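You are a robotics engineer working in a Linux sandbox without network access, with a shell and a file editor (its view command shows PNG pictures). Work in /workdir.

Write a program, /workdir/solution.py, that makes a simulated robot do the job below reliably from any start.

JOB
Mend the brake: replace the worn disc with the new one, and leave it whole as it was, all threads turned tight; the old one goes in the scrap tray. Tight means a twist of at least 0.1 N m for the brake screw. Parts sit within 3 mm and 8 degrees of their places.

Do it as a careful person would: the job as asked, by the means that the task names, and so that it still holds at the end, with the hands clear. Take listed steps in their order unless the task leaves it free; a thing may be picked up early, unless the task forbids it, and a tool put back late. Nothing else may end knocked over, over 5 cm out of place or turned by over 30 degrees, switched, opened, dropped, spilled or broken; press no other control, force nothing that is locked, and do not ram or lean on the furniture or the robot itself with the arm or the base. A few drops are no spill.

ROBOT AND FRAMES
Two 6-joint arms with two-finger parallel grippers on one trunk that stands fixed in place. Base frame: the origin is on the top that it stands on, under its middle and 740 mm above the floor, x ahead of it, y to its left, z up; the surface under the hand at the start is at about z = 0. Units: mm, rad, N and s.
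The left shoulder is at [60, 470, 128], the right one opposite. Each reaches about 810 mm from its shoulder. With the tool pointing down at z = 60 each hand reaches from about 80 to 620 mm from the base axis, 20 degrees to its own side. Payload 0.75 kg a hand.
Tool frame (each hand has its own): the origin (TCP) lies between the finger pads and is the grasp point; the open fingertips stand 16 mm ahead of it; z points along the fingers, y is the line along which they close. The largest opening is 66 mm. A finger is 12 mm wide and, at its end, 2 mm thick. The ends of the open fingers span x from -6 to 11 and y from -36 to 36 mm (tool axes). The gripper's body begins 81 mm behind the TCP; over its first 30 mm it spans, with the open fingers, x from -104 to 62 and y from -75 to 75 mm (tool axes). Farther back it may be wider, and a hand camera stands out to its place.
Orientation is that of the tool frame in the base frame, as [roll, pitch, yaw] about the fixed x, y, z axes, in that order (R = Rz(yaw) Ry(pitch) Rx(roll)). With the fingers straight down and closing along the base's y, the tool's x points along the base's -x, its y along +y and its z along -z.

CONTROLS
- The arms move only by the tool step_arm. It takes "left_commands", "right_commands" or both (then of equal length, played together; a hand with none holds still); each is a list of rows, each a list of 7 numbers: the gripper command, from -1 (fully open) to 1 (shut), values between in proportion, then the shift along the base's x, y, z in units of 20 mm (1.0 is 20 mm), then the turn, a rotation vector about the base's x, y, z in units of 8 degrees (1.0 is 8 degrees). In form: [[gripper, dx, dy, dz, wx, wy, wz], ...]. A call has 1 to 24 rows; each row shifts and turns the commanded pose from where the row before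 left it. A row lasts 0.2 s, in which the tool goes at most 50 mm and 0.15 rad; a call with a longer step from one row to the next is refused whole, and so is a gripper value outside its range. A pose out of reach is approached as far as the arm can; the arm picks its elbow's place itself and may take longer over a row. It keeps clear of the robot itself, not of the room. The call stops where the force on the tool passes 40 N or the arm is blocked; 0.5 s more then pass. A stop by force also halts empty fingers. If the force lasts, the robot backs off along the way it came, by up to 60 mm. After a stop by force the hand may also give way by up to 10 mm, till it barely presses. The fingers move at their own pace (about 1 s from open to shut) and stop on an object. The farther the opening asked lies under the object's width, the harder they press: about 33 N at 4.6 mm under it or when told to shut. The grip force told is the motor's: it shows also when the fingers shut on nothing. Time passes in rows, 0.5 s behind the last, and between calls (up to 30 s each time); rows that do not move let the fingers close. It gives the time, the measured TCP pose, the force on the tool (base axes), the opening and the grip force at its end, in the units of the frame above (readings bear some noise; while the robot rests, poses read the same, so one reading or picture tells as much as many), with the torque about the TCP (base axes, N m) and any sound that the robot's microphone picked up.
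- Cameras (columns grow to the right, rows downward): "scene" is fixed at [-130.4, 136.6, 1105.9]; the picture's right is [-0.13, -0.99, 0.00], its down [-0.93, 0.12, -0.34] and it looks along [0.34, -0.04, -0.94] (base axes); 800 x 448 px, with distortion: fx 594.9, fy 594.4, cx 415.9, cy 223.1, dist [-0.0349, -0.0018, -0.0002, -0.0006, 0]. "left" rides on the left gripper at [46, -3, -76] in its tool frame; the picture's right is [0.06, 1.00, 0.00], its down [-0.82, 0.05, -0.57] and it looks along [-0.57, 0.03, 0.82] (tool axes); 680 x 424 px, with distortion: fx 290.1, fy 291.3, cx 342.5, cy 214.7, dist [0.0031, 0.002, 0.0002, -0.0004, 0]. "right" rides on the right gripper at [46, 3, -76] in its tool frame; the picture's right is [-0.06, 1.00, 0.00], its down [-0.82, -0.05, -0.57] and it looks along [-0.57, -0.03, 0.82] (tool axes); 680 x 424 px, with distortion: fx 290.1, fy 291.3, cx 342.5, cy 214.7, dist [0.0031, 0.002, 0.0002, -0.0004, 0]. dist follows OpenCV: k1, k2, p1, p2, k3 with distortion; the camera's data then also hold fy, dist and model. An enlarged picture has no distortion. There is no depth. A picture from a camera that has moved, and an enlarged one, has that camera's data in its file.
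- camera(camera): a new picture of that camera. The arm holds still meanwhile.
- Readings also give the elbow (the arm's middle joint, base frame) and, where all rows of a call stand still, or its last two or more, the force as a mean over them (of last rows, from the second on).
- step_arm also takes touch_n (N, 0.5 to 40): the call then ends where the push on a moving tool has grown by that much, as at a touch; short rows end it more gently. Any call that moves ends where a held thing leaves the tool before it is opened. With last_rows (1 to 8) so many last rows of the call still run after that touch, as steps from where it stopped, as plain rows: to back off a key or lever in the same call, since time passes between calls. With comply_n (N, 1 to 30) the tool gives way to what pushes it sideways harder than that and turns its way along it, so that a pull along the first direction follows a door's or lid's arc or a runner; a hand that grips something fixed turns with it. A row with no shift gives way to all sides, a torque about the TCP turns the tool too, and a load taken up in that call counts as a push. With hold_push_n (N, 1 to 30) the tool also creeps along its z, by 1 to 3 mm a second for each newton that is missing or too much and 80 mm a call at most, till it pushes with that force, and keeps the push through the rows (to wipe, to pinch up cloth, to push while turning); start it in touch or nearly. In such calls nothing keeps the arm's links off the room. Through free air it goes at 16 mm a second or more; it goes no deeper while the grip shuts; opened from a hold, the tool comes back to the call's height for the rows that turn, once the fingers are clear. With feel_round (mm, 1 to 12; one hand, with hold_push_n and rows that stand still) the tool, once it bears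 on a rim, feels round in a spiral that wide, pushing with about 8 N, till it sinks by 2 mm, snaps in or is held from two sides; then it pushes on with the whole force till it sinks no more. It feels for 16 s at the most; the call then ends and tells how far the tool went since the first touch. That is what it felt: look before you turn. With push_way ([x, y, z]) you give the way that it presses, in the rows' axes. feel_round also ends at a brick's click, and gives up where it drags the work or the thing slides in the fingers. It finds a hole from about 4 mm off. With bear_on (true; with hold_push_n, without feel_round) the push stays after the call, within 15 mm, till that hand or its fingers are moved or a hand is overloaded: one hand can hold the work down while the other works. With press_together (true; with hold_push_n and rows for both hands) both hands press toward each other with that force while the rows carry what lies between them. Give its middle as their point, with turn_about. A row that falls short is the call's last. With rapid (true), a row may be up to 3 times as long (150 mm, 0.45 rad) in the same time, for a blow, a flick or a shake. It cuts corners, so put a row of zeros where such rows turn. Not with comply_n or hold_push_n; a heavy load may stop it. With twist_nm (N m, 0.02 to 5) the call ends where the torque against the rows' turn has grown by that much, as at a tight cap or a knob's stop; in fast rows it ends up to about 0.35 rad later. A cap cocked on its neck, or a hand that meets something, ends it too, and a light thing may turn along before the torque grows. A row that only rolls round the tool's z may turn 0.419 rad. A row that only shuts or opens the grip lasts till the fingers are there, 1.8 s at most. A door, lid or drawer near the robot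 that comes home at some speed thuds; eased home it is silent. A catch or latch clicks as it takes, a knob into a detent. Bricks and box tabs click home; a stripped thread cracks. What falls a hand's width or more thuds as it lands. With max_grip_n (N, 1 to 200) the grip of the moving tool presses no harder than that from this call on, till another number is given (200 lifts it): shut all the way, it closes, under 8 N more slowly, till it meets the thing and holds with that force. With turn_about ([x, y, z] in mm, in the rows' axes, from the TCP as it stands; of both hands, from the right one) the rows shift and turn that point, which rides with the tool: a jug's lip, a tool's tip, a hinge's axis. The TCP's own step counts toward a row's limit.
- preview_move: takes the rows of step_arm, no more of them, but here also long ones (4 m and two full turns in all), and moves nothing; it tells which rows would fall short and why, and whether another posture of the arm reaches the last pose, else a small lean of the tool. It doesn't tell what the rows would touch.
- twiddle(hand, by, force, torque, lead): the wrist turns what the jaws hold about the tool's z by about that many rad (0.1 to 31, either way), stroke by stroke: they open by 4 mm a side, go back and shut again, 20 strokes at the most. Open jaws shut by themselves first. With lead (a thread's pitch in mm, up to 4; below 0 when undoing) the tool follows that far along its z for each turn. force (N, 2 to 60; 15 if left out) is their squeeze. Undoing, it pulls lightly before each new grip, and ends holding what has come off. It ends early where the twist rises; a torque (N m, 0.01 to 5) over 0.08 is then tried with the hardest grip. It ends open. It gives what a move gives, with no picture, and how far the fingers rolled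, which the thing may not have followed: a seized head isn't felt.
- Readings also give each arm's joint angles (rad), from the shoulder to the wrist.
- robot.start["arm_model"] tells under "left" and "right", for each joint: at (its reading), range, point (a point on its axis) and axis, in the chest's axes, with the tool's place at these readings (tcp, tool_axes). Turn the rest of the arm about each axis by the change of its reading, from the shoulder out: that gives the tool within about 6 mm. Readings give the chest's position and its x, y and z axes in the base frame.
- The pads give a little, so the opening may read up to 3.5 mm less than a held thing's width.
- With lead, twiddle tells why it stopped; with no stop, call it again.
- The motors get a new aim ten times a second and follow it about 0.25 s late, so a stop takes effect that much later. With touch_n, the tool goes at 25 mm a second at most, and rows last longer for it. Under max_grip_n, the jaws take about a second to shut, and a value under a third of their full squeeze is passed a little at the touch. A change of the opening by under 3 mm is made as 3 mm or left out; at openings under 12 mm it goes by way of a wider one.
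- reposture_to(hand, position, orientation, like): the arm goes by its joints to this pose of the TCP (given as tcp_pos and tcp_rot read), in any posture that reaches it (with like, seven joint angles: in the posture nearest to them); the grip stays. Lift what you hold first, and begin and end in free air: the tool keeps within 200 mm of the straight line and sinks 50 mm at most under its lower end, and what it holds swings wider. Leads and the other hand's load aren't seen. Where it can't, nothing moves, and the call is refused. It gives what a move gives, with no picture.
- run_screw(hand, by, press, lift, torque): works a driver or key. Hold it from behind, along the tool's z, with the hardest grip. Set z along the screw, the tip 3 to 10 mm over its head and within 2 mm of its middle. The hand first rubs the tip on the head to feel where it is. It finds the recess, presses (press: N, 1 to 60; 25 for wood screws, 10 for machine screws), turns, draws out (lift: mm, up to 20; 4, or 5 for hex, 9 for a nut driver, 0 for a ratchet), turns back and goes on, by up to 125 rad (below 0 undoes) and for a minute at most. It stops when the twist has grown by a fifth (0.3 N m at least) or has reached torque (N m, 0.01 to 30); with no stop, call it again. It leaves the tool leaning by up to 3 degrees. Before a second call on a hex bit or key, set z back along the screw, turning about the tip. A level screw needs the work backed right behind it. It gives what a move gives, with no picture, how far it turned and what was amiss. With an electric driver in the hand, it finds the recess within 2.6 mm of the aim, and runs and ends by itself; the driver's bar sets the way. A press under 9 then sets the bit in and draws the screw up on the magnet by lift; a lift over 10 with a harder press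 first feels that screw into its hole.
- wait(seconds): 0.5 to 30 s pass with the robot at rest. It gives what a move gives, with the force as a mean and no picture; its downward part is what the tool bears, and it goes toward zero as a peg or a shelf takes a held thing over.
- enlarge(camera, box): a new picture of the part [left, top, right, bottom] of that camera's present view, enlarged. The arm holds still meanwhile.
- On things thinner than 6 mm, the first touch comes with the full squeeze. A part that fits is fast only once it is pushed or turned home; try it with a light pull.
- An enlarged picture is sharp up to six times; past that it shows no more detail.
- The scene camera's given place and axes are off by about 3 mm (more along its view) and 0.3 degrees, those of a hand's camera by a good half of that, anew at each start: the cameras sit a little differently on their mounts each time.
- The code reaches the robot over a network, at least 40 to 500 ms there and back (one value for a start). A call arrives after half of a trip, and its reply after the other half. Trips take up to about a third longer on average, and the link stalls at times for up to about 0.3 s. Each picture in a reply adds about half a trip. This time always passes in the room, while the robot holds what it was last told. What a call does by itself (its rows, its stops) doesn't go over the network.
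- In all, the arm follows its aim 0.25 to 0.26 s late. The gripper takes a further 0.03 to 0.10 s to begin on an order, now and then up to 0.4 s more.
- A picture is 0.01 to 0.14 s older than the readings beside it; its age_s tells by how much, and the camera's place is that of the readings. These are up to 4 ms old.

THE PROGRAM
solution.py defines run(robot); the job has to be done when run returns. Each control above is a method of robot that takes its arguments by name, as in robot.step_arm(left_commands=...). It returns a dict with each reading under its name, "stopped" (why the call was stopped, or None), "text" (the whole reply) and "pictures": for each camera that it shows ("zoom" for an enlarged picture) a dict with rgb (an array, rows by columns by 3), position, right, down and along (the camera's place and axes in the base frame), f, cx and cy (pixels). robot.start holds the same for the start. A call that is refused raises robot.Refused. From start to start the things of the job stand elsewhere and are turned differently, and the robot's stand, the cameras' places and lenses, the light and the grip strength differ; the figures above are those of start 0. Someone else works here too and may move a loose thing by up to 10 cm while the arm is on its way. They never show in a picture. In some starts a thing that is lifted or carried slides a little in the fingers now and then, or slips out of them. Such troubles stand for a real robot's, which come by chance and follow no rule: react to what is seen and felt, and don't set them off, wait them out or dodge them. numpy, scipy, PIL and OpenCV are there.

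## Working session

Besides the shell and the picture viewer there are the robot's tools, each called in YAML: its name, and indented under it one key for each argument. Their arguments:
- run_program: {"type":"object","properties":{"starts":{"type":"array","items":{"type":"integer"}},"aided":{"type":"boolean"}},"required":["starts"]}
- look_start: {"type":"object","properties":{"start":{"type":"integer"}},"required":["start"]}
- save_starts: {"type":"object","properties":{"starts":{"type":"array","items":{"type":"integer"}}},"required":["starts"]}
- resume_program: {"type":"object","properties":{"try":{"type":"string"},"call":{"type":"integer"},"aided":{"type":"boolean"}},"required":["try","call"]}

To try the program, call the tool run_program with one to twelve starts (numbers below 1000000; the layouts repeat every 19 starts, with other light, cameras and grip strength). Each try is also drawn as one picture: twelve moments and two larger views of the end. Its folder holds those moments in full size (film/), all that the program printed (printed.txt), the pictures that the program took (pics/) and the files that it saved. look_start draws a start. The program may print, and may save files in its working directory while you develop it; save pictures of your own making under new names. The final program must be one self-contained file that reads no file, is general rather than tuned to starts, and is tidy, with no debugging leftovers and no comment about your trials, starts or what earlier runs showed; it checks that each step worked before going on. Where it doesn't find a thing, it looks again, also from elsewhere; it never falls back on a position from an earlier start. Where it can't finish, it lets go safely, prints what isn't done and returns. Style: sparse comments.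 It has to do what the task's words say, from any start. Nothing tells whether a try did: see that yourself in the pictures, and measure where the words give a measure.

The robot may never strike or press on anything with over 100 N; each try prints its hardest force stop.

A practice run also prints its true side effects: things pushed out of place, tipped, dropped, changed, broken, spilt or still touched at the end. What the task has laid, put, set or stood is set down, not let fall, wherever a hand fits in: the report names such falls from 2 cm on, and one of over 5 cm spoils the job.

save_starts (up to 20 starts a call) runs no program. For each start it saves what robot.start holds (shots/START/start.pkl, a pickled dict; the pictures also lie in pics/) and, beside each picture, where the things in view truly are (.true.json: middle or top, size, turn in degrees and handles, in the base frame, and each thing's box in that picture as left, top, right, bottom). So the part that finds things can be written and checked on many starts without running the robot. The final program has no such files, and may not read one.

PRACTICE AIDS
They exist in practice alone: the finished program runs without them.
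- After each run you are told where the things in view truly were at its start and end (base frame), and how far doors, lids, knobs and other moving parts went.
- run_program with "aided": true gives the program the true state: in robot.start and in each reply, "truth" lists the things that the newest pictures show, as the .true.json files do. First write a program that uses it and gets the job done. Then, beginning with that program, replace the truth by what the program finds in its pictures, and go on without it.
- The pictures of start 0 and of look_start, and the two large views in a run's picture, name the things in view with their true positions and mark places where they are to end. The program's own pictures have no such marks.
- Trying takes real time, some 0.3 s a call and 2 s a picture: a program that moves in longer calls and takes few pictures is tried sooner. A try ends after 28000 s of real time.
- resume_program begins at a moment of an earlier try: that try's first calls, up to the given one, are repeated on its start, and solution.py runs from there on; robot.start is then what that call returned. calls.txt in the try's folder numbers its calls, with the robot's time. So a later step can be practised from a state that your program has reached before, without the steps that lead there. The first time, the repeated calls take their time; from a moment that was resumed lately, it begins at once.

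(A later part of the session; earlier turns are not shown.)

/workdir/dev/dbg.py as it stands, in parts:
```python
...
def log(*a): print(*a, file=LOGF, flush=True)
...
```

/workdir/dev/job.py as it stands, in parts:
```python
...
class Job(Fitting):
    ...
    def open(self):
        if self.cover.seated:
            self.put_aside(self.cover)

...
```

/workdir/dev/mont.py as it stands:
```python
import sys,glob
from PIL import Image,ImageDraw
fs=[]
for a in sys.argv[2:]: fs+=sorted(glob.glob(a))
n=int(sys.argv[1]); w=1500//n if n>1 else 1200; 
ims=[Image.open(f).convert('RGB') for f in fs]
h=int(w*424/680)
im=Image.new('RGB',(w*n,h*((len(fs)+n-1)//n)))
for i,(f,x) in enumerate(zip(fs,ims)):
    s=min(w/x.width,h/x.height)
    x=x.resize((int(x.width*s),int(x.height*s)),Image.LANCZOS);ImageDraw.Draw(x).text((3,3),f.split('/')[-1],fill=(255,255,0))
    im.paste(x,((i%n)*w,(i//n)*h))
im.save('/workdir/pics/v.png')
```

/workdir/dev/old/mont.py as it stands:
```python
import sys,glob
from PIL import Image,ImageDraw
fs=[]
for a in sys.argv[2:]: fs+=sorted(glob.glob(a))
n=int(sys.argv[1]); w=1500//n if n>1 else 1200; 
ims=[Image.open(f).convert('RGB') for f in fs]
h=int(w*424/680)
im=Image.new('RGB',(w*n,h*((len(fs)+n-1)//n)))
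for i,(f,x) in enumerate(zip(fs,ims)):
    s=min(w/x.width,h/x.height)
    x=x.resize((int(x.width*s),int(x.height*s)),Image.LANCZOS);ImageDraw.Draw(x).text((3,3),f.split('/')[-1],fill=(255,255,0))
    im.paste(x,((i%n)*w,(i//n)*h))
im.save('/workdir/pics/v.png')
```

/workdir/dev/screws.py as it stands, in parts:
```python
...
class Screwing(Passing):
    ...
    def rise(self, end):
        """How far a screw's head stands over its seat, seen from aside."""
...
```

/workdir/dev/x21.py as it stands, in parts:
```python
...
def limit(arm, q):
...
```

```bash
cd /workdir; for s in 1 17 12 11; do echo == $s; grep "truth\|slow\|fwd\|back\|RISE\|touch\|TURNED" runs/063_start$s/log.txt | sed 's/F \[[^]]*\]//; s/\[\]//; s/\.0\b//g; s/stopped in row \([0-9]*\).*asked.*one/STOP \1/; s/, (\[[-0-9]*, [-0-9]*, 52\]//' | cut -c1-100 | awk '{printf "%s |", $0} /truth|RISE/{print ""}' | sed 's/  */ /g' | cut -c1-330; done
```

```text
== 1
 truth (([259, -26, 96], -100, 0), -100)) |
 touch [0.37 0.57 0.03] [-2.8 -8. 5.2] |TURNED tip [ 0.7 -3.02 -1.12] tw -0.54 q6 -0.92 w 22.2 True False 117 | truth (([259, -26, 96], -138, 0), -100)) |
 touch [0.58 0.86 0.22] [ 1.6 1. 12.6] |TURNED tip [-0.05 -0.26 -0.47] tw 0.11 q6 -1.00 w 22.2 True False 161.9 | truth (([259, -26, 96], 35, 0), -100)) |
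 touch [-0.5 -1.27 2.46] [ 0.1 2.3 13.8] |TURNED tip [-0.88 -1.76 3.22] tw 0.09 q6 -2.89 w 22.2 True False 176.1 | truth (([259, -26, 97], 4, 0), -100)) |
 touch [ 0.05 0.43 -0.63] [-3.5 -6.7 4.1] |TURNED tip [ 0.33 -0.49 -0.02] tw 0.09 q6 -2.89 w 22.2 True False 188.6 | truth (([259, -26, 98], -29, 0), -100)) |
 touch [0.6 1.35 0.91] [0.6 0. 9.3] |TURNED tip [1.19 0.67 0.31] tw 0.09 q6 -2.88 w 22.2 True False 199.9 | truth (([259, -26, 99], -120, 0), -100)) |
 touch [0.16 1.8 0.77] [-3.1 -6.8 3.4] |TURNED tip [0.6 0.47 0.49] tw 0.08 q6 -2.88 w 22.2 True False 212.2 | truth (([259, -26, 100], 150, 0), -100)) |
 touch [0.25 1.34 0.54] [-2.9 -4.7 4.8] |TURNED tip [ 0.71 1.09 -0.04] tw 0.13 q6 -2.89 w 22.2 True False 226.1 | truth (([259, -26, 100], 56, 0), -100)) |
 touch [ 0.37 1.11 -0.18] [-3.6 -6.1 2.3] | slow 0.14 0.25 STOP 9'] |TURNED tip [-0.17 1.89 -1.66] tw -0.07 q6 1.98 w 22.4 True True 237.2 | truth (([259, -26, 100], 37, 0), -100)) |
 touch [-0.46 0.8 -0.97] [-3.4 -5.2 0.8] | slow 0.14 0.25 STOP 10'] |TURNED tip [-1.59 1.12 -2.26] tw -0.13 q6 1.78 w 22.4 True True 247.1 | truth (([259, -26, 100], 37, 0), -100)) |
 touch [-0.46 -0.48 -2.53] [-0.2 0.1 4.6] | slow 0.14 0.25 STOP 11'] |TURNED tip [-2.25 -0.68 -3.37] tw -0.06 q6 1.64 w 23.9 True True 257.3 | truth (([259, -26, 100], 37, 0), -100)) |
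 touch [-1.49 -0.06 -1.4 ] [0.5 0.2 9.1] | slow 0.14 0.25 STOP 12'] |TURNED tip [-1.61 0.13 -4.15] tw -0.11 q6 1.49 w 24.7 True True 267.7 | truth (([259, -26, 100], 42, 0), -100)) |
 touch [ 0.11 0.59 -2.14] [-1.6 -4.2 1.3] | slow 0.14 0.25 STOP 13'] |TURNED tip [ 0.2 -0.08 -4. ] tw -0.08 q6 1.38 w 25.6 True True 278.7 | truth (([259, -26, 100], 38, 0), -100)) |
 touch [-1.09 0.14 -1.93] [-1.8 -3. 2.6] | slow 0.14 0.25 STOP 3'] |TURNED tip [ 0.15 3.05 -4.38] tw -0.08 q6 2.79 w 25.6 True True 286.6 | truth (([259, -26, 100], 40, 0), -100)) |
RISE [0.09 0.09 3.89] 0.77 24 ([259, -26, 100], 40, 0) 294.8 |
 touch [-0.14 -1.25 0.29] [ 2.4 5.2 14.3] |TURNED tip [ 0.39 -1.83 -0.93] tw -0.04 q6 2.89 w 25.6 True False 318.6 | truth (([259, -26, 99], 67, 0), -100)) |
 touch [-1.29 -0.81 0.55] [-4.8 -8. 4. ] |TURNED tip [-0.22 1.2 -0.48] tw 0.00 q6 2.89 w 25.6 True False 329.9 | truth (([259, -26, 98], 97, 0), -100)) |
 touch [ 0.07 -1.3 0.61] [-1.7 -1.9 7.7] |TURNED tip [ 0.91 -0.82 -0.46] tw -0.05 q6 2.89 w 25.5 True False 340.4 | truth (([259, -26, 97], 127, 0), -100)) |
 touch [-0.68 -1.49 0.35] [-3.8 -5.6 4.2] |TURNED tip [-0.06 -1.39 -0.67] tw -0.00 q6 2.89 w 25.5 True False 351.7 | truth (([259, -26, 96], 156, 0), -100)) |
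 touch [-1.17 -1.15 0.76] [-4.2 -7.6 4.5] | slow 0.12 0.15 STOP 17'] |TURNED tip [-0.81 1.92 -2.72] tw 0.04 q6 1.92 w 25.6 True True 372.3 | truth (([259, -26, 96], 3, 0), -100)) |
 touch [-0.34 -0.73 0.08] [1.1 0.5 9.1] | slow 0.12 0.15 STOP 17'] |TURNED tip [-0.06 -0.27 -2.94] tw 0.05 q6 -1.16 w 25.6 True True 386.9 | truth (([259, -26, 96], -5, 0), -100)) |
 touch [-0.09 0.38 -1.97] [-4.6 -8. 0.6] | slow 0.12 0.15 STOP 5'] |TURNED tip [ 0.96 0.86 -2.96] tw 0.07 q6 -2.61 w 25.6 True True 395.5 | truth (([259, -26, 96], -12, 0), -100)) |
RISE [-0.02 -0.03 0.28] 0.75 21 ([259, -26, 96], -12, 0) 403.7 |
== 17
 truth (([197, -104, 96], -58, 0), -58)) |
 touch [0.02 0.82 0.58] [-0.8 -4.2 6.2] |TURNED tip [2.74 4.42 0.19] tw 0.05 q6 -2.89 w 22.5 True False 106.7 | truth (([197, -104, 97], -110, 0), -58)) |
 touch [0.41 1.87 0.95] [-2.2 -4.8 5.9] |TURNED tip [1.45 2.7 0.46] tw 0.07 q6 -2.89 w 22.2 True False 119.1 | truth (([197, -104, 98], 161, 0), -58)) |
 touch [-1.83 0.29 2.69] [-1.7 -5.2 8.1] |TURNED tip [1.52 0.23 0.42] tw 0.08 q6 -2.89 w 22.2 True False 130.5 | truth (([197, -104, 98], 70, 0), -58)) |
 touch [0.49 1.76 0.29] [ 0.5 -1.3 9.9] |TURNED tip [ 2.1 4.22 -0.12] tw 0.10 q6 -2.89 w 22.2 True False 142.7 | truth (([197, -104, 99], -19, 0), -58)) |
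 touch [ 0.44 -0.93 1.74] [-1.5 -4.9 7.6] |TURNED tip [2.4 3.79 2.19] tw 0.10 q6 -2.89 w 22.2 True False 155 | truth (([197, -104, 100], -50, 0), -58)) |
 touch [ 0.02 1.03 -0.29] [-0.9 -2.9 7.3] | slow 0.14 0.25 None q6 -2.84 |TURNED tip [ 1.01 0.14 -1.59] tw 0.10 q6 -2.84 w 22.2 True False 176 | truth (([197, -104, 100], -116, 0), -58)) |
 touch [ 0.07 1.76 -0.29] [-1.8 -5.2 5.1] | slow 0.14 0.25 STOP 9'] |TURNED tip [-2.99 3.68 -2.32] tw -0.06 q6 1.90 w 22.5 True True 188.9 | truth (([197, -104, 100], -131, 0), -58)) |
 touch [ 0.39 1.74 -0.75] [-0.8 -2.6 5.2] | slow 0.14 0.25 STOP 11'] |TURNED tip [-1.14 1.11 -2.6 ] tw -0.11 q6 1.69 w 22.8 True True 198.4 | truth (([197, -104, 100], -129, 0), -58)) |
 touch [ 1.12 1.38 -1.12] [-0.1 -0.3 2.6] | slow 0.14 0.25 STOP 12'] |TURNED tip [ 0.79 -0.88 -2.83] tw -0.07 q6 1.56 w 24 True True 208 | truth (([197, -104, 100], -128, 0), -58)) |
 touch [ 0.09 0.95 -1.83] [-0.1 -2.4 3.1] | slow 0.14 0.25 STOP 13'] |TURNED tip [ 0.77 -0.46 -2.84] tw -0.08 q6 1.42 w 24.6 True True 218.8 | truth (([197, -104, 100], -127, 0), -58)) |
 touch [ 0.2 1.31 -2.14] [-0.5 -0.8 6.5] | slow 0.14 0.25 STOP 14'] |TURNED tip [-1.03 0.6 -2.53] tw -0.02 q6 1.32 w 25.5 True True 231.2 | truth (([197, -104, 100], -130, 0), -58)) |
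RISE [0.01 0.03 3.95] 0.70 23 ([197, -104, 100], -130, 0) 239.6 |
 touch [ 0.76 1.2 -2.12] [-0.7 -0.3 5.6] |TURNED tip [ 0.1 1.47 -4.01] tw -0.03 q6 2.88 w 25.5 True False 262.6 | truth (([197, -104, 99], -38, 0), -58)) |
 touch [ 0.03 1.04 -0.04] [-2.7 -3.9 9.9] |TURNED tip [ 1.82 1.44 -3.15] tw -0.07 q6 2.89 w 25.5 True False 274.9 | truth (([197, -104, 98], 39, 0), -58)) |
 touch [ 1.44 1.68 -2.31] [-1.5 -2.3 5.8] |TURNED tip [ 0.61 2.12 -3.63] tw -0.09 q6 2.89 w 25.5 True False 286.5 | truth (([197, -104, 98], 147, 0), -58)) |
 touch [ 0.65 1.42 -2.18] [-1.1 -3.3 8.7] |TURNED tip [-0.1 2.04 -3.88] tw -0.08 q6 2.89 w 25.5 True False 298.7 | truth (([197, -103, 97], -129, 0), -58)) |
 touch [-0.54 -1.75 0.76] [-2.8 -7.1 9.3] |TURNED tip [ 0.37 2.28 -3.14] tw -0.08 q6 2.91 w 25.5 True False 333.7 | truth (([197, -103, 96], -33, 0), -58)) |
 touch [-1.09 0.79 -0.21] [-2.8 -5. 7.7] |TURNED tip [ 0.64 1.75 -2.6 ] tw -0.01 q6 2.91 w 25.5 True False 369.3 | truth (([197, -103, 96], -139, 0), -58)) |
 touch [ 1.22 0.63 -2.59] [-0.6 -2.2 4.2] |TURNED tip [ 1.27 -2.18 -3.65] tw -0.44 q6 -1.10 w 25.2 True False 386.4 | truth (([197, -103, 96], -162, 0), -58)) |
RISE [0.07 0.03 0.44] 0.74 20 ([197, -103, 96], -162, 0) 394 |
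== 12
 truth (([172, 113, 96], 120, 0), 120)) |
 touch [ 0.06 0.28 -2. ] [-1.6 5.4 1.9] |TURNED tip [-0.52 -1.17 -2.09] tw -0.40 q6 2.32 w 24.6 True False 143 | truth (([172, 113, 96], 93, 0), 120)) |
 touch [-0.33 0.26 -0.76] [-1.9 4. 7.3] |TURNED tip [-1.82 0.37 -1.56] tw 0.09 q6 1.01 w 24.2 True False 191.5 | truth (([172, 113, 96], -86, 0), 120)) |
 touch [ 0.14 -0.08 -0.78] [-0.8 4.6 5.5] |TURNED tip [ 0.67 -0.05 -1. ] tw 0.10 q6 2.89 w 24.2 True False 202.1 | truth (([172, 113, 97], -150, 0), 120)) |
 touch [-0.51 -0.17 0.46] [-0.6 2.1 7.1] |TURNED tip [ 0.18 -0.07 0.16] tw 0.04 q6 2.90 w 24.2 True False 214.4 | truth (([172, 113, 98], 120, 0), 120)) |
 touch [-0.42 -0.2 1.21] [-2.5 4.9 9.9] |TURNED tip [0.27 0.03 0.71] tw 0.09 q6 2.89 w 24.2 True False 225.8 | truth (([172, 113, 99], 29, 0), 120)) |
 touch [0.34 0.36 0.76] [-2. 5.6 7.3] |TURNED tip [0.85 0.85 0.38] tw 0.07 q6 2.89 w 24.2 True False 238.9 | truth (([172, 113, 99], -61, 0), 120)) |
 touch [-0.17 -0.01 0.4 ] [-1.8 5.4 5.6] |TURNED tip [-0.33 -0.61 -0.1 ] tw 0.11 q6 2.89 w 24 True False 251.2 | truth (([172, 113, 100], -152, 0), 120)) |
 touch [-0.53 0.03 -0.45] [-1.7 7.7 6.2] | slow 0.14 0.25 STOP 10'] |TURNED tip [-0.04 -0.38 -1.6 ] tw -0.06 q6 -1.83 w 22.2 True True 262.6 | truth (([172, 113, 100], -169, 0), 120)) |
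 touch [-1.21 1.42 -1.02] [-2.9 3.7 5.4] | slow 0.14 0.25 STOP 11'] |TURNED tip [-2.04 -0.59 -2.68] tw -0.03 q6 -1.68 w 22.4 True True 273.8 | truth (([172, 113, 100], -168, 0), 120)) |
 touch [ 1.25 -0.86 -0.81] [-0.8 3.6 4.7] | slow 0.14 0.25 STOP 11'] |TURNED tip [ 2.56 0.63 -2.1 ] tw -0.06 q6 -1.55 w 22.4 True True 287.9 | truth (([172, 113, 100], -166, 0), 120)) |
 touch [-0.99 1.49 -0.94] [-1.2 3.7 6.6] | slow 0.14 0.25 STOP 13'] |TURNED tip [-2.28 -0.99 -2.27] tw -0.06 q6 -1.45 w 22.2 True True 302.1 | truth (([172, 113, 100], -167, 0), 120)) |
 touch [0.18 0.3 0.79] [-2.2 3.9 6.9] | slow 0.14 0.25 STOP 12'] |TURNED tip [ 2.11 1.02 -2.06] tw -0.07 q6 -1.36 w 22.4 True True 313.4 | truth (([172, 113, 100], -165, 0), 120)) |
 touch [-0.2 1.12 0.68] [-1.9 4.6 8.8] | slow 0.14 0.25 STOP 13'] |TURNED tip [ 0.41 1.71 -2.09] tw -0.08 q6 -1.33 w 23.1 True True 326.8 | truth (([172, 113, 100], -166, 0), 120)) |
RISE [0.04 0.06 3.49] 0.74 26 ([172, 113, 100], -166, 0) 334.8 |
 touch [-1.61 -0.42 0.54] [-0.9 4. 8. ] |TURNED tip [ 0.64 -0.83 -3.07] tw -0.13 q6 -2.88 w 22.9 True False 356.5 | truth (([172, 113, 99], -73, 0), 120)) |
 touch [-0.89 0.4 0.7 ] [-1.6 4.5 7.6] |TURNED tip [ 1.57 -2.25 -3.13] tw -0.12 q6 -2.89 w 23.1 True False 371.5 | truth (([172, 113, 99], 107, 0), 120)) |
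 touch [ 0.63 -1.76 -1.23] [-0.7 3.4 6.5] |TURNED tip [ 1.22 -1.24 -3.05] tw -0.06 q6 -2.89 w 22.9 True False 384.6 | truth (([172, 113, 98], -162, 0), 120)) |
 touch [0.55 0.47 0.69] [-2.7 5.7 8.9] |TURNED tip [-0.06 0.23 -0.22] tw -0.07 q6 -2.89 w 22.9 True False 396 | truth (([172, 113, 97], -116, 0), 120)) |
 touch [ 0.53 -1.05 -0.79] [-1.7 2.3 7.9] | slow 0.12 0.15 None q6 -2.88 |TURNED tip [ 0.64 -0.33 -2.81] tw -0.10 q6 -2.88 w 22.9 True False 418.5 | truth (([172, 113, 96], -71, 0), 120)) |
 touch [-0.11 -1.56 -1.64] [-0.9 1.9 3.8] | slow 0.12 0.15 STOP 6'] |TURNED tip [-0.01 1.19 -3.1 ] tw 0.05 q6 -0.61 w 22.7 True True 438.8 | truth (([172, 113, 96], 157, 0), 120)) |
 touch [-0.14 0.8 -0.1 ] [-1.8 5.9 6.1] | slow 0.12 0.15 STOP 6'] |TURNED tip [-1.07 -2.24 -3.39] tw 0.06 q6 2.47 w 22.4 True True 447.9 | truth (([172, 113, 96], 150, 0), 120)) |
RISE [ 0.03 0.01 -0.58] 0.68 25 ([172, 113, 96], 150, 0) 455.4 |
== 11
 truth (([264, -47, 96], -45, 0), -45)) |
 touch [ 0.06 1.3 -0.2 ] [-3.2 -5.9 3.6] |TURNED tip [ 2.98 4.21 -0.92] tw 0.13 q6 -2.89 w 22.6 True False 107.1 | truth (([264, -47, 97], -114, 0), -45)) |
 touch [-1.18 -1.34 0.4 ] [-4.3 -7.5 2.9] |TURNED tip [ 1.26 1.84 -2.17] tw 0.12 q6 -2.88 w 22.1 True False 118.6 | truth (([264, -47, 97], 156, 0), -45)) |
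 touch [-0.59 1.35 -0.97] [-2.9 -4.3 2.6] |TURNED tip [-0.13 2.05 -1.46] tw 0.09 q6 -2.88 w 22.1 True False 131 | truth (([264, -47, 98], 66, 0), -45)) |
 touch [ 0.08 1.62 -1.15] [-0.2 -0.3 4.8] |TURNED tip [ 1.39 1.32 -2.14] tw 0.07 q6 -2.88 w 22.1 True False 145.1 | truth (([264, -47, 99], -25, 0), -45)) |
 touch [ 0.24 1.62 -0.45] [ 0. -0.6 6.1] |TURNED tip [ 1.01 0.95 -1.26] tw 0.10 q6 -2.88 w 22.1 True False 155.8 | truth (([264, -47, 100], -115, 0), -45)) |
 touch [ 0.39 1.74 -0.88] [-4.2 -5.4 2.9] | fwd (([264, -47, 100], -61, 0), -45)) | back tw -0.08 (([264, -47, 100], -105, 0), -45)) | slow 0.14 0.25 None q6 -2.78 |TURNED tip [ 1.96 1.91 -1.88] tw 0.13 q6 -2.78 w 22.1 True False 176.5 | truth (([264, -47, 100], 144, 0), -45)) |
 touch [-0.08 0.71 -0.56] [-2.7 -3.1 2.5] | fwd (([264, -47, 100], 139, 0), -45)) | back tw -0.08 (([264, -47, 100], 73, 0), -45)) | slow 0.14 0.25 None q6 -2.80 |TURNED tip [ 1.2 1.42 -3.61] tw 0.12 q6 -2.80 w 25.4 True False 197.3 | truth (([264, -47, 100], 4, 0), -45)) |
 touch [-0.5 1.65 -2.67] [-2. -2.8 2.1] | slow 0.14 0.25 STOP 10'] |TURNED tip [-3.9 2.08 -3.77] tw -0.10 q6 1.84 w 25.7 True True 207.2 | truth (([264, -47, 100], -9, 0), -45)) |
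 touch [-0.24 -0.25 -1.9 ] [-1.1 -0.4 5.4] | fwd (([264, -47, 100], -7, 0), -45)) | back tw -0.09 (([264, -47, 100], -50, 0), -45)) | slow 0.14 0.25 None q6 -2.80 |TURNED tip [-0.03 -1.61 -3.61] tw 0.09 q6 -2.80 w 25.9 True False 230.4 | truth (([264, -48, 100], -150, 0), -45)) |
 touch [-0.67 -1.35 -3.86] [-3.1 -5.8 0.8] | slow 0.14 0.25 STOP 8'] |TURNED tip [ 0.24 -0.95 -4.54] tw -0.08 q6 2.03 w 25.9 True True 242.4 | truth (([264, -47, 100], -167, 0), -45)) |
 touch [ 0.15 -0.84 -2.3 ] [0.5 2. 7.4] | fwd (([264, -47, 100], -164, 0), -45)) | back tw -0.13 (([264, -47, 100], 108, 0), -45)) | slow 0.14 0.25 None q6 -2.83 |TURNED tip [-3.83 -3.68 -3.39] tw 0.09 q6 -2.83 w 22.6 True False 263.7 | truth (([264, -47, 100], 55, 0), -45)) |
RISE [0.02 0.03 3.28] 0.58 22 ([264, -47, 100], 55, 0) 273.8 |
 touch [-0.51 -1.56 -5.64] [-4.1 -7.5 -1.5] |TURNED tip [-0.26 -1.11 -6.58] tw -0.07 q6 2.88 w 22.3 True False 301.2 | truth (([264, -47, 99], 87, 0), -45)) |
 touch [-1.13 -0.6 -2.13] [-1.8 -3.3 3.5] |TURNED tip [ 0.19 2.27 -3.39] tw -0.08 q6 2.88 w 22.3 True False 314.4 | truth (([264, -47, 98], 116, 0), -45)) |
 touch [-0.37 -0.69 -4.73] [-4.2 -7.2 -2. ] |TURNED tip [ 0.04 -0.83 -6.71] tw -0.05 q6 2.88 w 22.3 True False 327.5 | truth (([264, -47, 97], 178, 0), -45)) |
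 touch [-2.92 -1.48 -2.27] [-2.1 -4.2 3.3] | truth (([264, -47, 97], 179, 0), -45)) |
 touch [-0.97 -1.18 -2.58] [-4.5 -8.2 0.7] |TURNED tip [-0.84 -3.15 -4.37] tw -0.08 q6 2.87 w 22.6 True False 370.3 | truth (([264, -47, 97], -90, 0), -45)) |
 touch [-1.01 -0.17 -0.58] [-1.7 -1.4 7.3] |TURNED tip [ 1.76 2.33 -3.38] tw -0.09 q6 2.89 w 22.6 True False 405.3 | truth (([264, -47, 96], 33, 0), -45)) |
 touch [ 0.37 -0.48 -3.57] [-3.6 -8.1 1.6] |TURNED tip [ 1.26 -1.11 -4.81] tw -0.43 q6 -1.92 w 22.6 True False 418.1 | truth (([264, -47, 96], 12, 0), -45)) |
RISE [0.06 0.01 0.4 ] 0.83 24 ([264, -47, 96], 12, 0) 426.3 |
```

```bash
cd /workdir
python - <<'E'
import re,glob
fs=[]
for d in sorted(glob.glob('runs/06[23]_*')):
    calls=[l.split() for l in open(d+'/calls.txt')]
    for l in open(d+'/log.txt'):
        if l.startswith('RISE'):
            t=float(l.split()[-1]); c=[c for c in calls if c[3]=='enlarge' and float(c[1])>t][0]
            fs.append((d+'/pics/%03d_zoom.png'%int(c[0]),l.strip()))
for f in fs: print(*f)
open('/tmp/rise.txt','w').write('\n'.join(f[0] for f in fs))
E
python dev/mont.py 3 $(sed -n '1p;2p;4p;8p;12p;20p' /tmp/rise.txt)
```

```text
runs/062_start0/pics/110_zoom.png RISE [-0.    0.06  2.46] 0.70 28 ([135.0, -110.0, 100.0], 161.0, 0) 221.6
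runs/062_start0/pics/140_zoom.png RISE [-0.03  0.09  2.28] 0.74 31 ([135.0, -110.0, 100.0], -114.0, 0) 283.8
runs/062_start0/pics/174_zoom.png RISE [0.02 0.1  3.05] 0.68 28 ([135.0, -109.0, 100.0], -85.0, 0) 357.4
runs/062_start12/pics/117_zoom.png RISE [0.05 0.05 3.21] 0.74 26 ([172.0, 113.0, 100.0], 32.0, 0) 195.3
runs/062_start12/pics/180_zoom.png RISE [-0.02 -0.01  3.86] 0.84 32 ([206.0, 55.0, 100.0], 121.0, 0) 298.1
runs/062_start12/pics/621_zoom.png RISE [ 0.04  0.13 -0.33] 0.74 28 ([206.0, 55.0, 96.0], -21.0, 0) 938.6
runs/062_start12/pics/624_zoom.png RISE [-0.03  0.07  1.76] 0.81 29 ([172.0, 113.0, 99.0], 117.0, 0) 941.9
runs/062_start12/pics/743_zoom.png RISE [ 0.01  0.07 -0.88] 0.69 18 ([172.0, 113.0, 96.0], 78.0, 0) 1123.9
runs/062_start13/pics/110_zoom.png RISE [ 0.03 -0.03  3.62] 0.71 25 ([156.0, -18.0, 100.0], 168.0, 0) 175.7
runs/062_start13/pics/173_zoom.png RISE [ 0.03 -0.03  2.76] 0.78 28 ([131.0, -82.0, 100.0], 163.0, 0) 276.6
runs/062_start2/pics/116_zoom.png RISE [-0.03 -0.06  3.24] 0.75 21 ([169.0, -34.0, 100.0], -16.0, 0) 174.2
runs/062_start2/pics/220_zoom.png RISE [-0.07 -0.06  4.09] 0.94 30 ([160.0, -46.0, 100.0], -10.0, 0) 330.6
runs/062_start2/pics/258_zoom.png RISE [-0.05 -0.09  3.92] 0.82 23 ([160.0, -46.0, 100.0], -14.0, 0) 387.9
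runs/062_start2/pics/339_zoom.png RISE [0.2  0.09 3.73] 0.88 29 ([214.0, -86.0, 100.0], 108.0, 0) 509.3
runs/062_start6/pics/108_zoom.png RISE [0.11 0.16 3.36] 0.69 20 ([204.0, 70.0, 100.0], 117.0, 0) 161.3
runs/062_start9/pics/106_zoom.png RISE [ 0.03 -0.    3.75] 0.68 28 ([192.0, 13.0, 99.0], 64.0, 0) 184.5
runs/062_start9/pics/172_zoom.png RISE [0.04 0.04 2.36] 0.81 30 ([149.0, -40.0, 99.0], -27.0, 0) 298.6
runs/062_start9/pics/212_zoom.png RISE [ 0.08 -0.12  3.03] 0.76 29 ([150.0, -40.0, 100.0], -31.0, 0) 368.2
runs/062_start9/pics/297_zoom.png RISE [-0.11 -0.13  4.29] 0.91 41 ([144.0, -23.0, 100.0], -4.0, 0) 520.4
runs/063_start1/pics/263_zoom.png RISE [0.09 0.09 3.89] 0.77 24 ([259.0, -26.0, 100.0], 40.0, 0) 294.8
runs/063_start1/pics/332_zoom.png RISE [-0.02 -0.03  0.28] 0.75 21 ([259.0, -26.0, 96.0], -12.0, 0) 403.7
runs/063_start11/pics/183_zoom.png RISE [0.02 0.03 3.28] 0.58 22 ([264.0, -47.0, 100.0], 55.0, 0) 273.8
runs/063_start11/pics/338_zoom.png RISE [0.06 0.01 0.4 ] 0.83 24 ([264.0, -47.0, 96.0], 12.0, 0) 426.3
runs/063_start12/pics/267_zoom.png RISE [0.04 0.06 3.49] 0.74 26 ([172.0, 113.0, 100.0], -166.0, 0) 334.8
runs/063_start12/pics/344_zoom.png RISE [ 0.03  0.01 -0.58] 0.68 25 ([172.0, 113.0, 96.0], 150.0, 0) 455.4
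runs/063_start17/pics/171_zoom.png RISE [0.01 0.03 3.95] 0.70 23 ([197.0, -104.0, 100.0], -130.0, 0) 239.6
runs/063_start17/pics/327_zoom.png RISE [0.07 0.03 0.44] 0.74 20 ([197.0, -103.0, 96.0], -162.0, 0) 394.0
runs/063_start2/pics/207_zoom.png RISE [ 0.13 -0.01  4.37] 0.82 23 ([170.0, -33.0, 100.0], 28.0, 0) 293.1
runs/063_start2/pics/322_zoom.png RISE [ 0.01  0.05 -0.1 ] 0.83 25 ([170.0, -34.0, 96.0], -19.0, 0) 411.5
runs/063_start6/pics/337_zoom.png RISE [-0.    0.05  3.5 ] 0.52 14 ([197.0, 65.0, 100.0], 153.0, 19) 370.7
runs/063_start6/pics/468_zoom.png RISE [ 0.05 -0.02  0.04] 0.90 26 ([196.0, 66.0, 96.0], 111.0, 0) 564.4
```

View /workdir/pics/v.png

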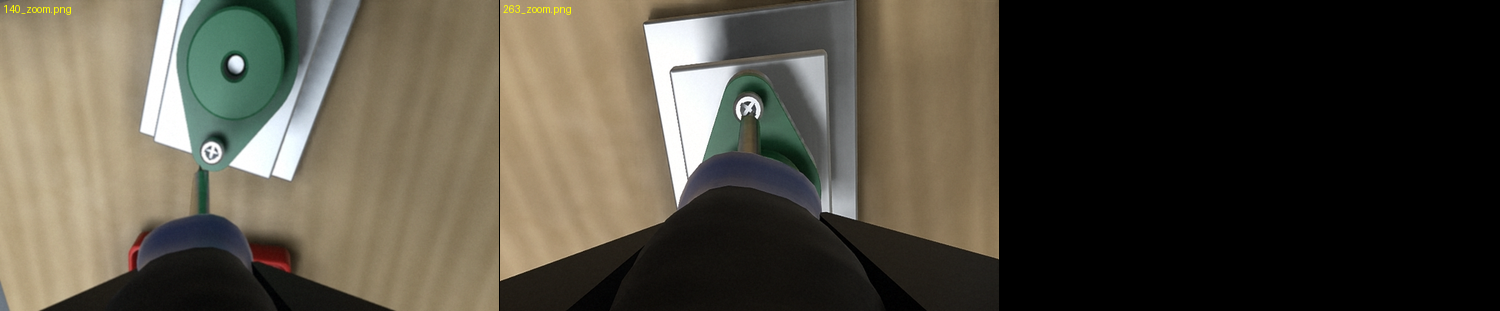

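```bash
cd /workdir; grep -v "^  File\|^     *[a-z~^]*[(~^]" runs/062_start9/log.txt | cut -c1-170 | grep -A32 "^plan cover" | head -60; grep -h -A3 "^take cover" runs/0[56]*/log.txt | cut -c1-150
```

```text
plan cover 0.98 right lean 24 cam [-0.75  0.52  0.41] [119.99   2.48  88.  ]
plan cover 1.79 right lean 24 cam [-0.75  0.52  0.41] [ 168. -120.    8.]
plan cover 1.79 right lean 24 cam [-0.75  0.52  0.41] [ 168. -120.    8.]
  fit motor 0.92 583 [119.4    2.1   90.08] [-0.59 -0.38  0.08] [ 0.06  0.01 -0.45]
  fit motor 0.80 630 [120.5    1.88  90.09] [ 0.51 -0.6   0.09] [ 0.13  0.1  -0.31]
take cover [-0.5  -1.61 -0.69] [-0.02  0.36  0.04] [ 0.1 -1.7  1.4] 639.6
   gripped 49.4 [-0.06 -1.08 -0.27] [0.17 0.26 0.01] [-0.25 -1.4   4.45]
   lifted [ 0.16  0.97 -4.2 ] [ 0.7  -0.11  0.24] [-0.5  2.9 -7.4]
  fit cover 0.57 137 [118.98   4.74 130.34] [0.34 1.44 0.72] [ 0.53 -7.34  3.02]
  fit cover 0.96 226 [117.77   4.97 128.82] [-0.87  1.67 -0.8 ] [  3.63 -16.06   2.7 ]
   down [  0.97  -2.49 -13.43] [-1.  -1.8 -0.8]
   down [  0.71  -3.49 -11.35] [-0.6 -0.2  0.9]
   down [ 0.24 -3.5  -9.46] [-0.3  1.5  0.4]
   down [ 0.06 -3.61 -6.86] [-0.4 -0.6  0.8]
   down [ 0.29 -3.3  -4.36] [0.7 0.4 0.1]
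   down [ 0.11 -3.5  -1.57] [-0.3  1.   0.8]
   down [-0.16 -3.71  0.62] [-0.6 -0.2  0.7]
   down [ 0.09 -2.79  3.42] [-0.9 -0.2 -0.2]
   down [-0.32 -3.62  5.21] [-1.7  0.4  0.4]
TROUBLE taking the cover off the cover was not set down 663.9
Traceback (most recent call last):
<run_path>.Failed: the cover was not set down
   down [ -0.04  -2.8  -12.05] [ 0.1 -0.8  0.4]
   down [ 0.24 -2.35 -9.37] [0.5 1.4 1. ]
   down [-0.03 -2.44 -6.77] [-0.8  0.7  0.1]
   down [-0.31 -2.54 -4.08] [0.5 0.5 0. ]
   down [-0.15 -1.88 -0.77] [0.1 1.2 0.3]
   down [-0.43 -2.14  1.03] [0.2 0.3 0.6]
   down [-0.09 -2.86  4.19] [ 0.3  1.6 -0.2]
   down [-0.21 -2.32  6.89] [-0.6  0.3  0.4]
   down [-0.28 -2.56  8.17] [-0.6 -1.7  3.6]
  fit motor 0.64 283 [110.14   9.95  94.98] [20.15  7.47  4.98] [   0.04   -0.54 -179.98]
take cover [-0.01 -0.03  0.43] [ 0.44 -0.05 -0.37] [ 1.7 -4.   1.4] 478.5
   gripped 49.8 [0.6  0.32 0.32] [ 0.62 -0.17  0.2 ] [ 0.82 -1.91  0.88]
  fit cover 0.93 207 [169.56 -10.45 116.11] [ 0.02 -0.08 -0.04] [-1.09  1.57 -0.19]
   down [ 2.55  2.19 -2.7 ] [-0.4  1.4 -2.1] stopped in row 9 (left hand): the force on the tool changed by as much as was asked; the commanded pose n
--
take cover [ 0.64 -0.23 -0.6 ] [-0.57 -0.25  0.22] [-1.5  2.3  0.5] 651.3
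   gripped 49.8 [ 0.35 -0.88 -0.56] [-0.85 -0.24  0.24] [-1.78  2.18  0.2 ]
  fit cover 0.97 174 [153.67 234.46  51.06] [-0.86  0.27  0.19] [-0.07  0.02  0.13]
  fit cover 0.96 167 [171.85 -15.37 135.47] [ 0.01  0.06 -0.15] [0.14 0.05 0.06]
--
take cover [ 3.04 -4.37  0.45] [-2.09 -2.25  0.52] [-2.3  2.3  3.1] 689.1
TROUBLE putting the cover back the cover was missed 689.1
Traceback (most recent call last):
  File "solution.py", line 1675, in work
--
take cover [ 2.54 -5.78  0.45] [-2.77 -1.42  0.06] [-2.5  4.1  2.2] 850.0
TROUBLE putting the cover back the cover was missed 850.0
Traceback (most recent call last):
  File "solution.py", line 1675, in work
--
take cover [ 2.39 -1.79 -1.02] [-2.17 -2.29  0.08] [-1.9  3.   0.4] 994.6
   gripped 49.1 [ 2.   -1.91 -1.11] [-2.2  -2.33  0.2 ] [-1.92  2.36  0.43]
   lifted [0. 0. 0.] [0. 0. 0.] [-1.92  2.36  0.43]
  fit cover 0.98 168 [151.75 234.41  51.25] [-2.25  0.82  0.53] [-0.05  0.27  1.39]
--
take cover [ 1.34 -0.94 -0.4 ] [-0.94  0.23 -0.29] [-1.3  0.2  2.4] 1164.1
   gripped 49.3 [ 2.28 -0.78  0.1 ] [-0.98  0.19  0.12] [0.36 0.77 2.08]
   lifted [0. 0. 0.] [0. 0. 0.] [0.36 0.77 2.08]
  fit cover 0.98 177 [151.99 233.65  50.1 ] [-2.47  0.52  0.43] [-0.01  0.05  0.12]
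--
take cover [0.16 0.02 0.71] [-1.07 -0.56 -0.2 ] [-0.8  2.4  1.4] 636.8
   gripped 49.8 [ 0.17 -0.52  0.83] [-1.18 -0.68 -0.18] [-1.58  3.01  0.8 ]
   lifted [  1.26  -2.72 -10.07] [-0.46 -0.28  0.21] [ 0.8 -0.7 -8.8]
  fit cover 0.98 172 [153.34 235.68  51.2 ] [-0.49 -0.01  0.52] [-0.1   0.01  0.13]
--
take cover [-0.79 -0.01 -0.11] [-0.43 -0.42 -0.25] [-0.6  0.9  1.4] 631.5
   gripped 49.4 [-1.   -0.23  0.02] [-0.58 -0.33 -0.37] [-0.76  0.55  2.04]
   lifted [ 1.14 -3.49 -9.95] [-0.32 -0.01  0.06] [ 1.1  0.5 -8.6]
  fit cover 0.98 173 [158.73 223.33  57.71] [ 0.43 -0.68 -0.79] [-0.18  0.16  0.13]
--
take cover [-0.55  0.17  0.23] [-0.89 -0.28  0.29] [0.4 2.  0.8] 628.5
   gripped 49.6 [-0.45  0.17  0.42] [-0.87 -0.36  0.18] [-1.25  2.38  3.01]
   lifted [  1.47  -2.53 -10.3 ] [-0.29 -0.23  0.08] [-0.1 -0.5 -8.4]
  fit cover 0.97 236 [154.34 233.59  52.43] [ 0.38 -0.33  0.47] [-0.01 -0.02 -0.06]
--
take cover [-0.61  0.48  2.04] [-0.68 -0.06  0.01] [-0.2  1.9  1.8] 462.0
   gripped 49.3 [-0.52 -0.06  2.65] [-0.84 -0.03  0.02] [-1.21  4.09  0.61]
   lifted [ 0.36 -0.27 -5.04] [-0.57 -0.19  0.01] [ 0.1 -1.2 -7.7]
  fit cover 0.89 235 [186.2   84.25 125.3 ] [0.07 0.24 0.09] [ 0.29 -0.16  0.11]
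--
take cover [-0.82  0.29  0.34] [-0.17 -0.87  0.1 ] [-1.  -1.   1.4] 625.4
   gripped 49.3 [-0.39  0.05  0.46] [-0.3  -0.96  0.05] [-2.24  0.22  3.69]
   lifted [  4.49  -2.74 -10.91] [-0.03 -0.17  0.07] [ 0.4  0.1 -8. ]
  fit cover 0.85 229 [212.66 377.36  43.49] [ 0.27 -0.15 -0.1 ] [ 0.22 -0.57 -0.14]
--
take cover [0.75 0.35 0.8 ] [-0.36 -0.28  0.13] [-1.   2.4  2.3] 406.3
   gripped 49.3 [0.35 0.05 1.48] [-0.52 -0.31  0.24] [-1.14  3.53  1.4 ]
   lifted [ 0.02 -0.09 -4.11] [-0.4  -0.05 -0.02] [-0.8 -4.2 -8.4]
  fit cover 1.00 252 [146.56 -50.73 124.75] [ 0.24  0.78 -0.38] [-1.43 -4.06 -0.85]
--
take cover [-0.5  -1.61 -0.69] [-0.02  0.36  0.04] [ 0.1 -1.7  1.4] 639.6
   gripped 49.4 [-0.06 -1.08 -0.27] [0.17 0.26 0.01] [-0.25 -1.4   4.45]
   lifted [ 0.16  0.97 -4.2 ] [ 0.7  -0.11  0.24] [-0.5  2.9 -7.4]
  fit cover 0.57 137 [118.98   4.74 130.34] [0.34 1.44 0.72] [ 0.53 -7.34  3.02]
```

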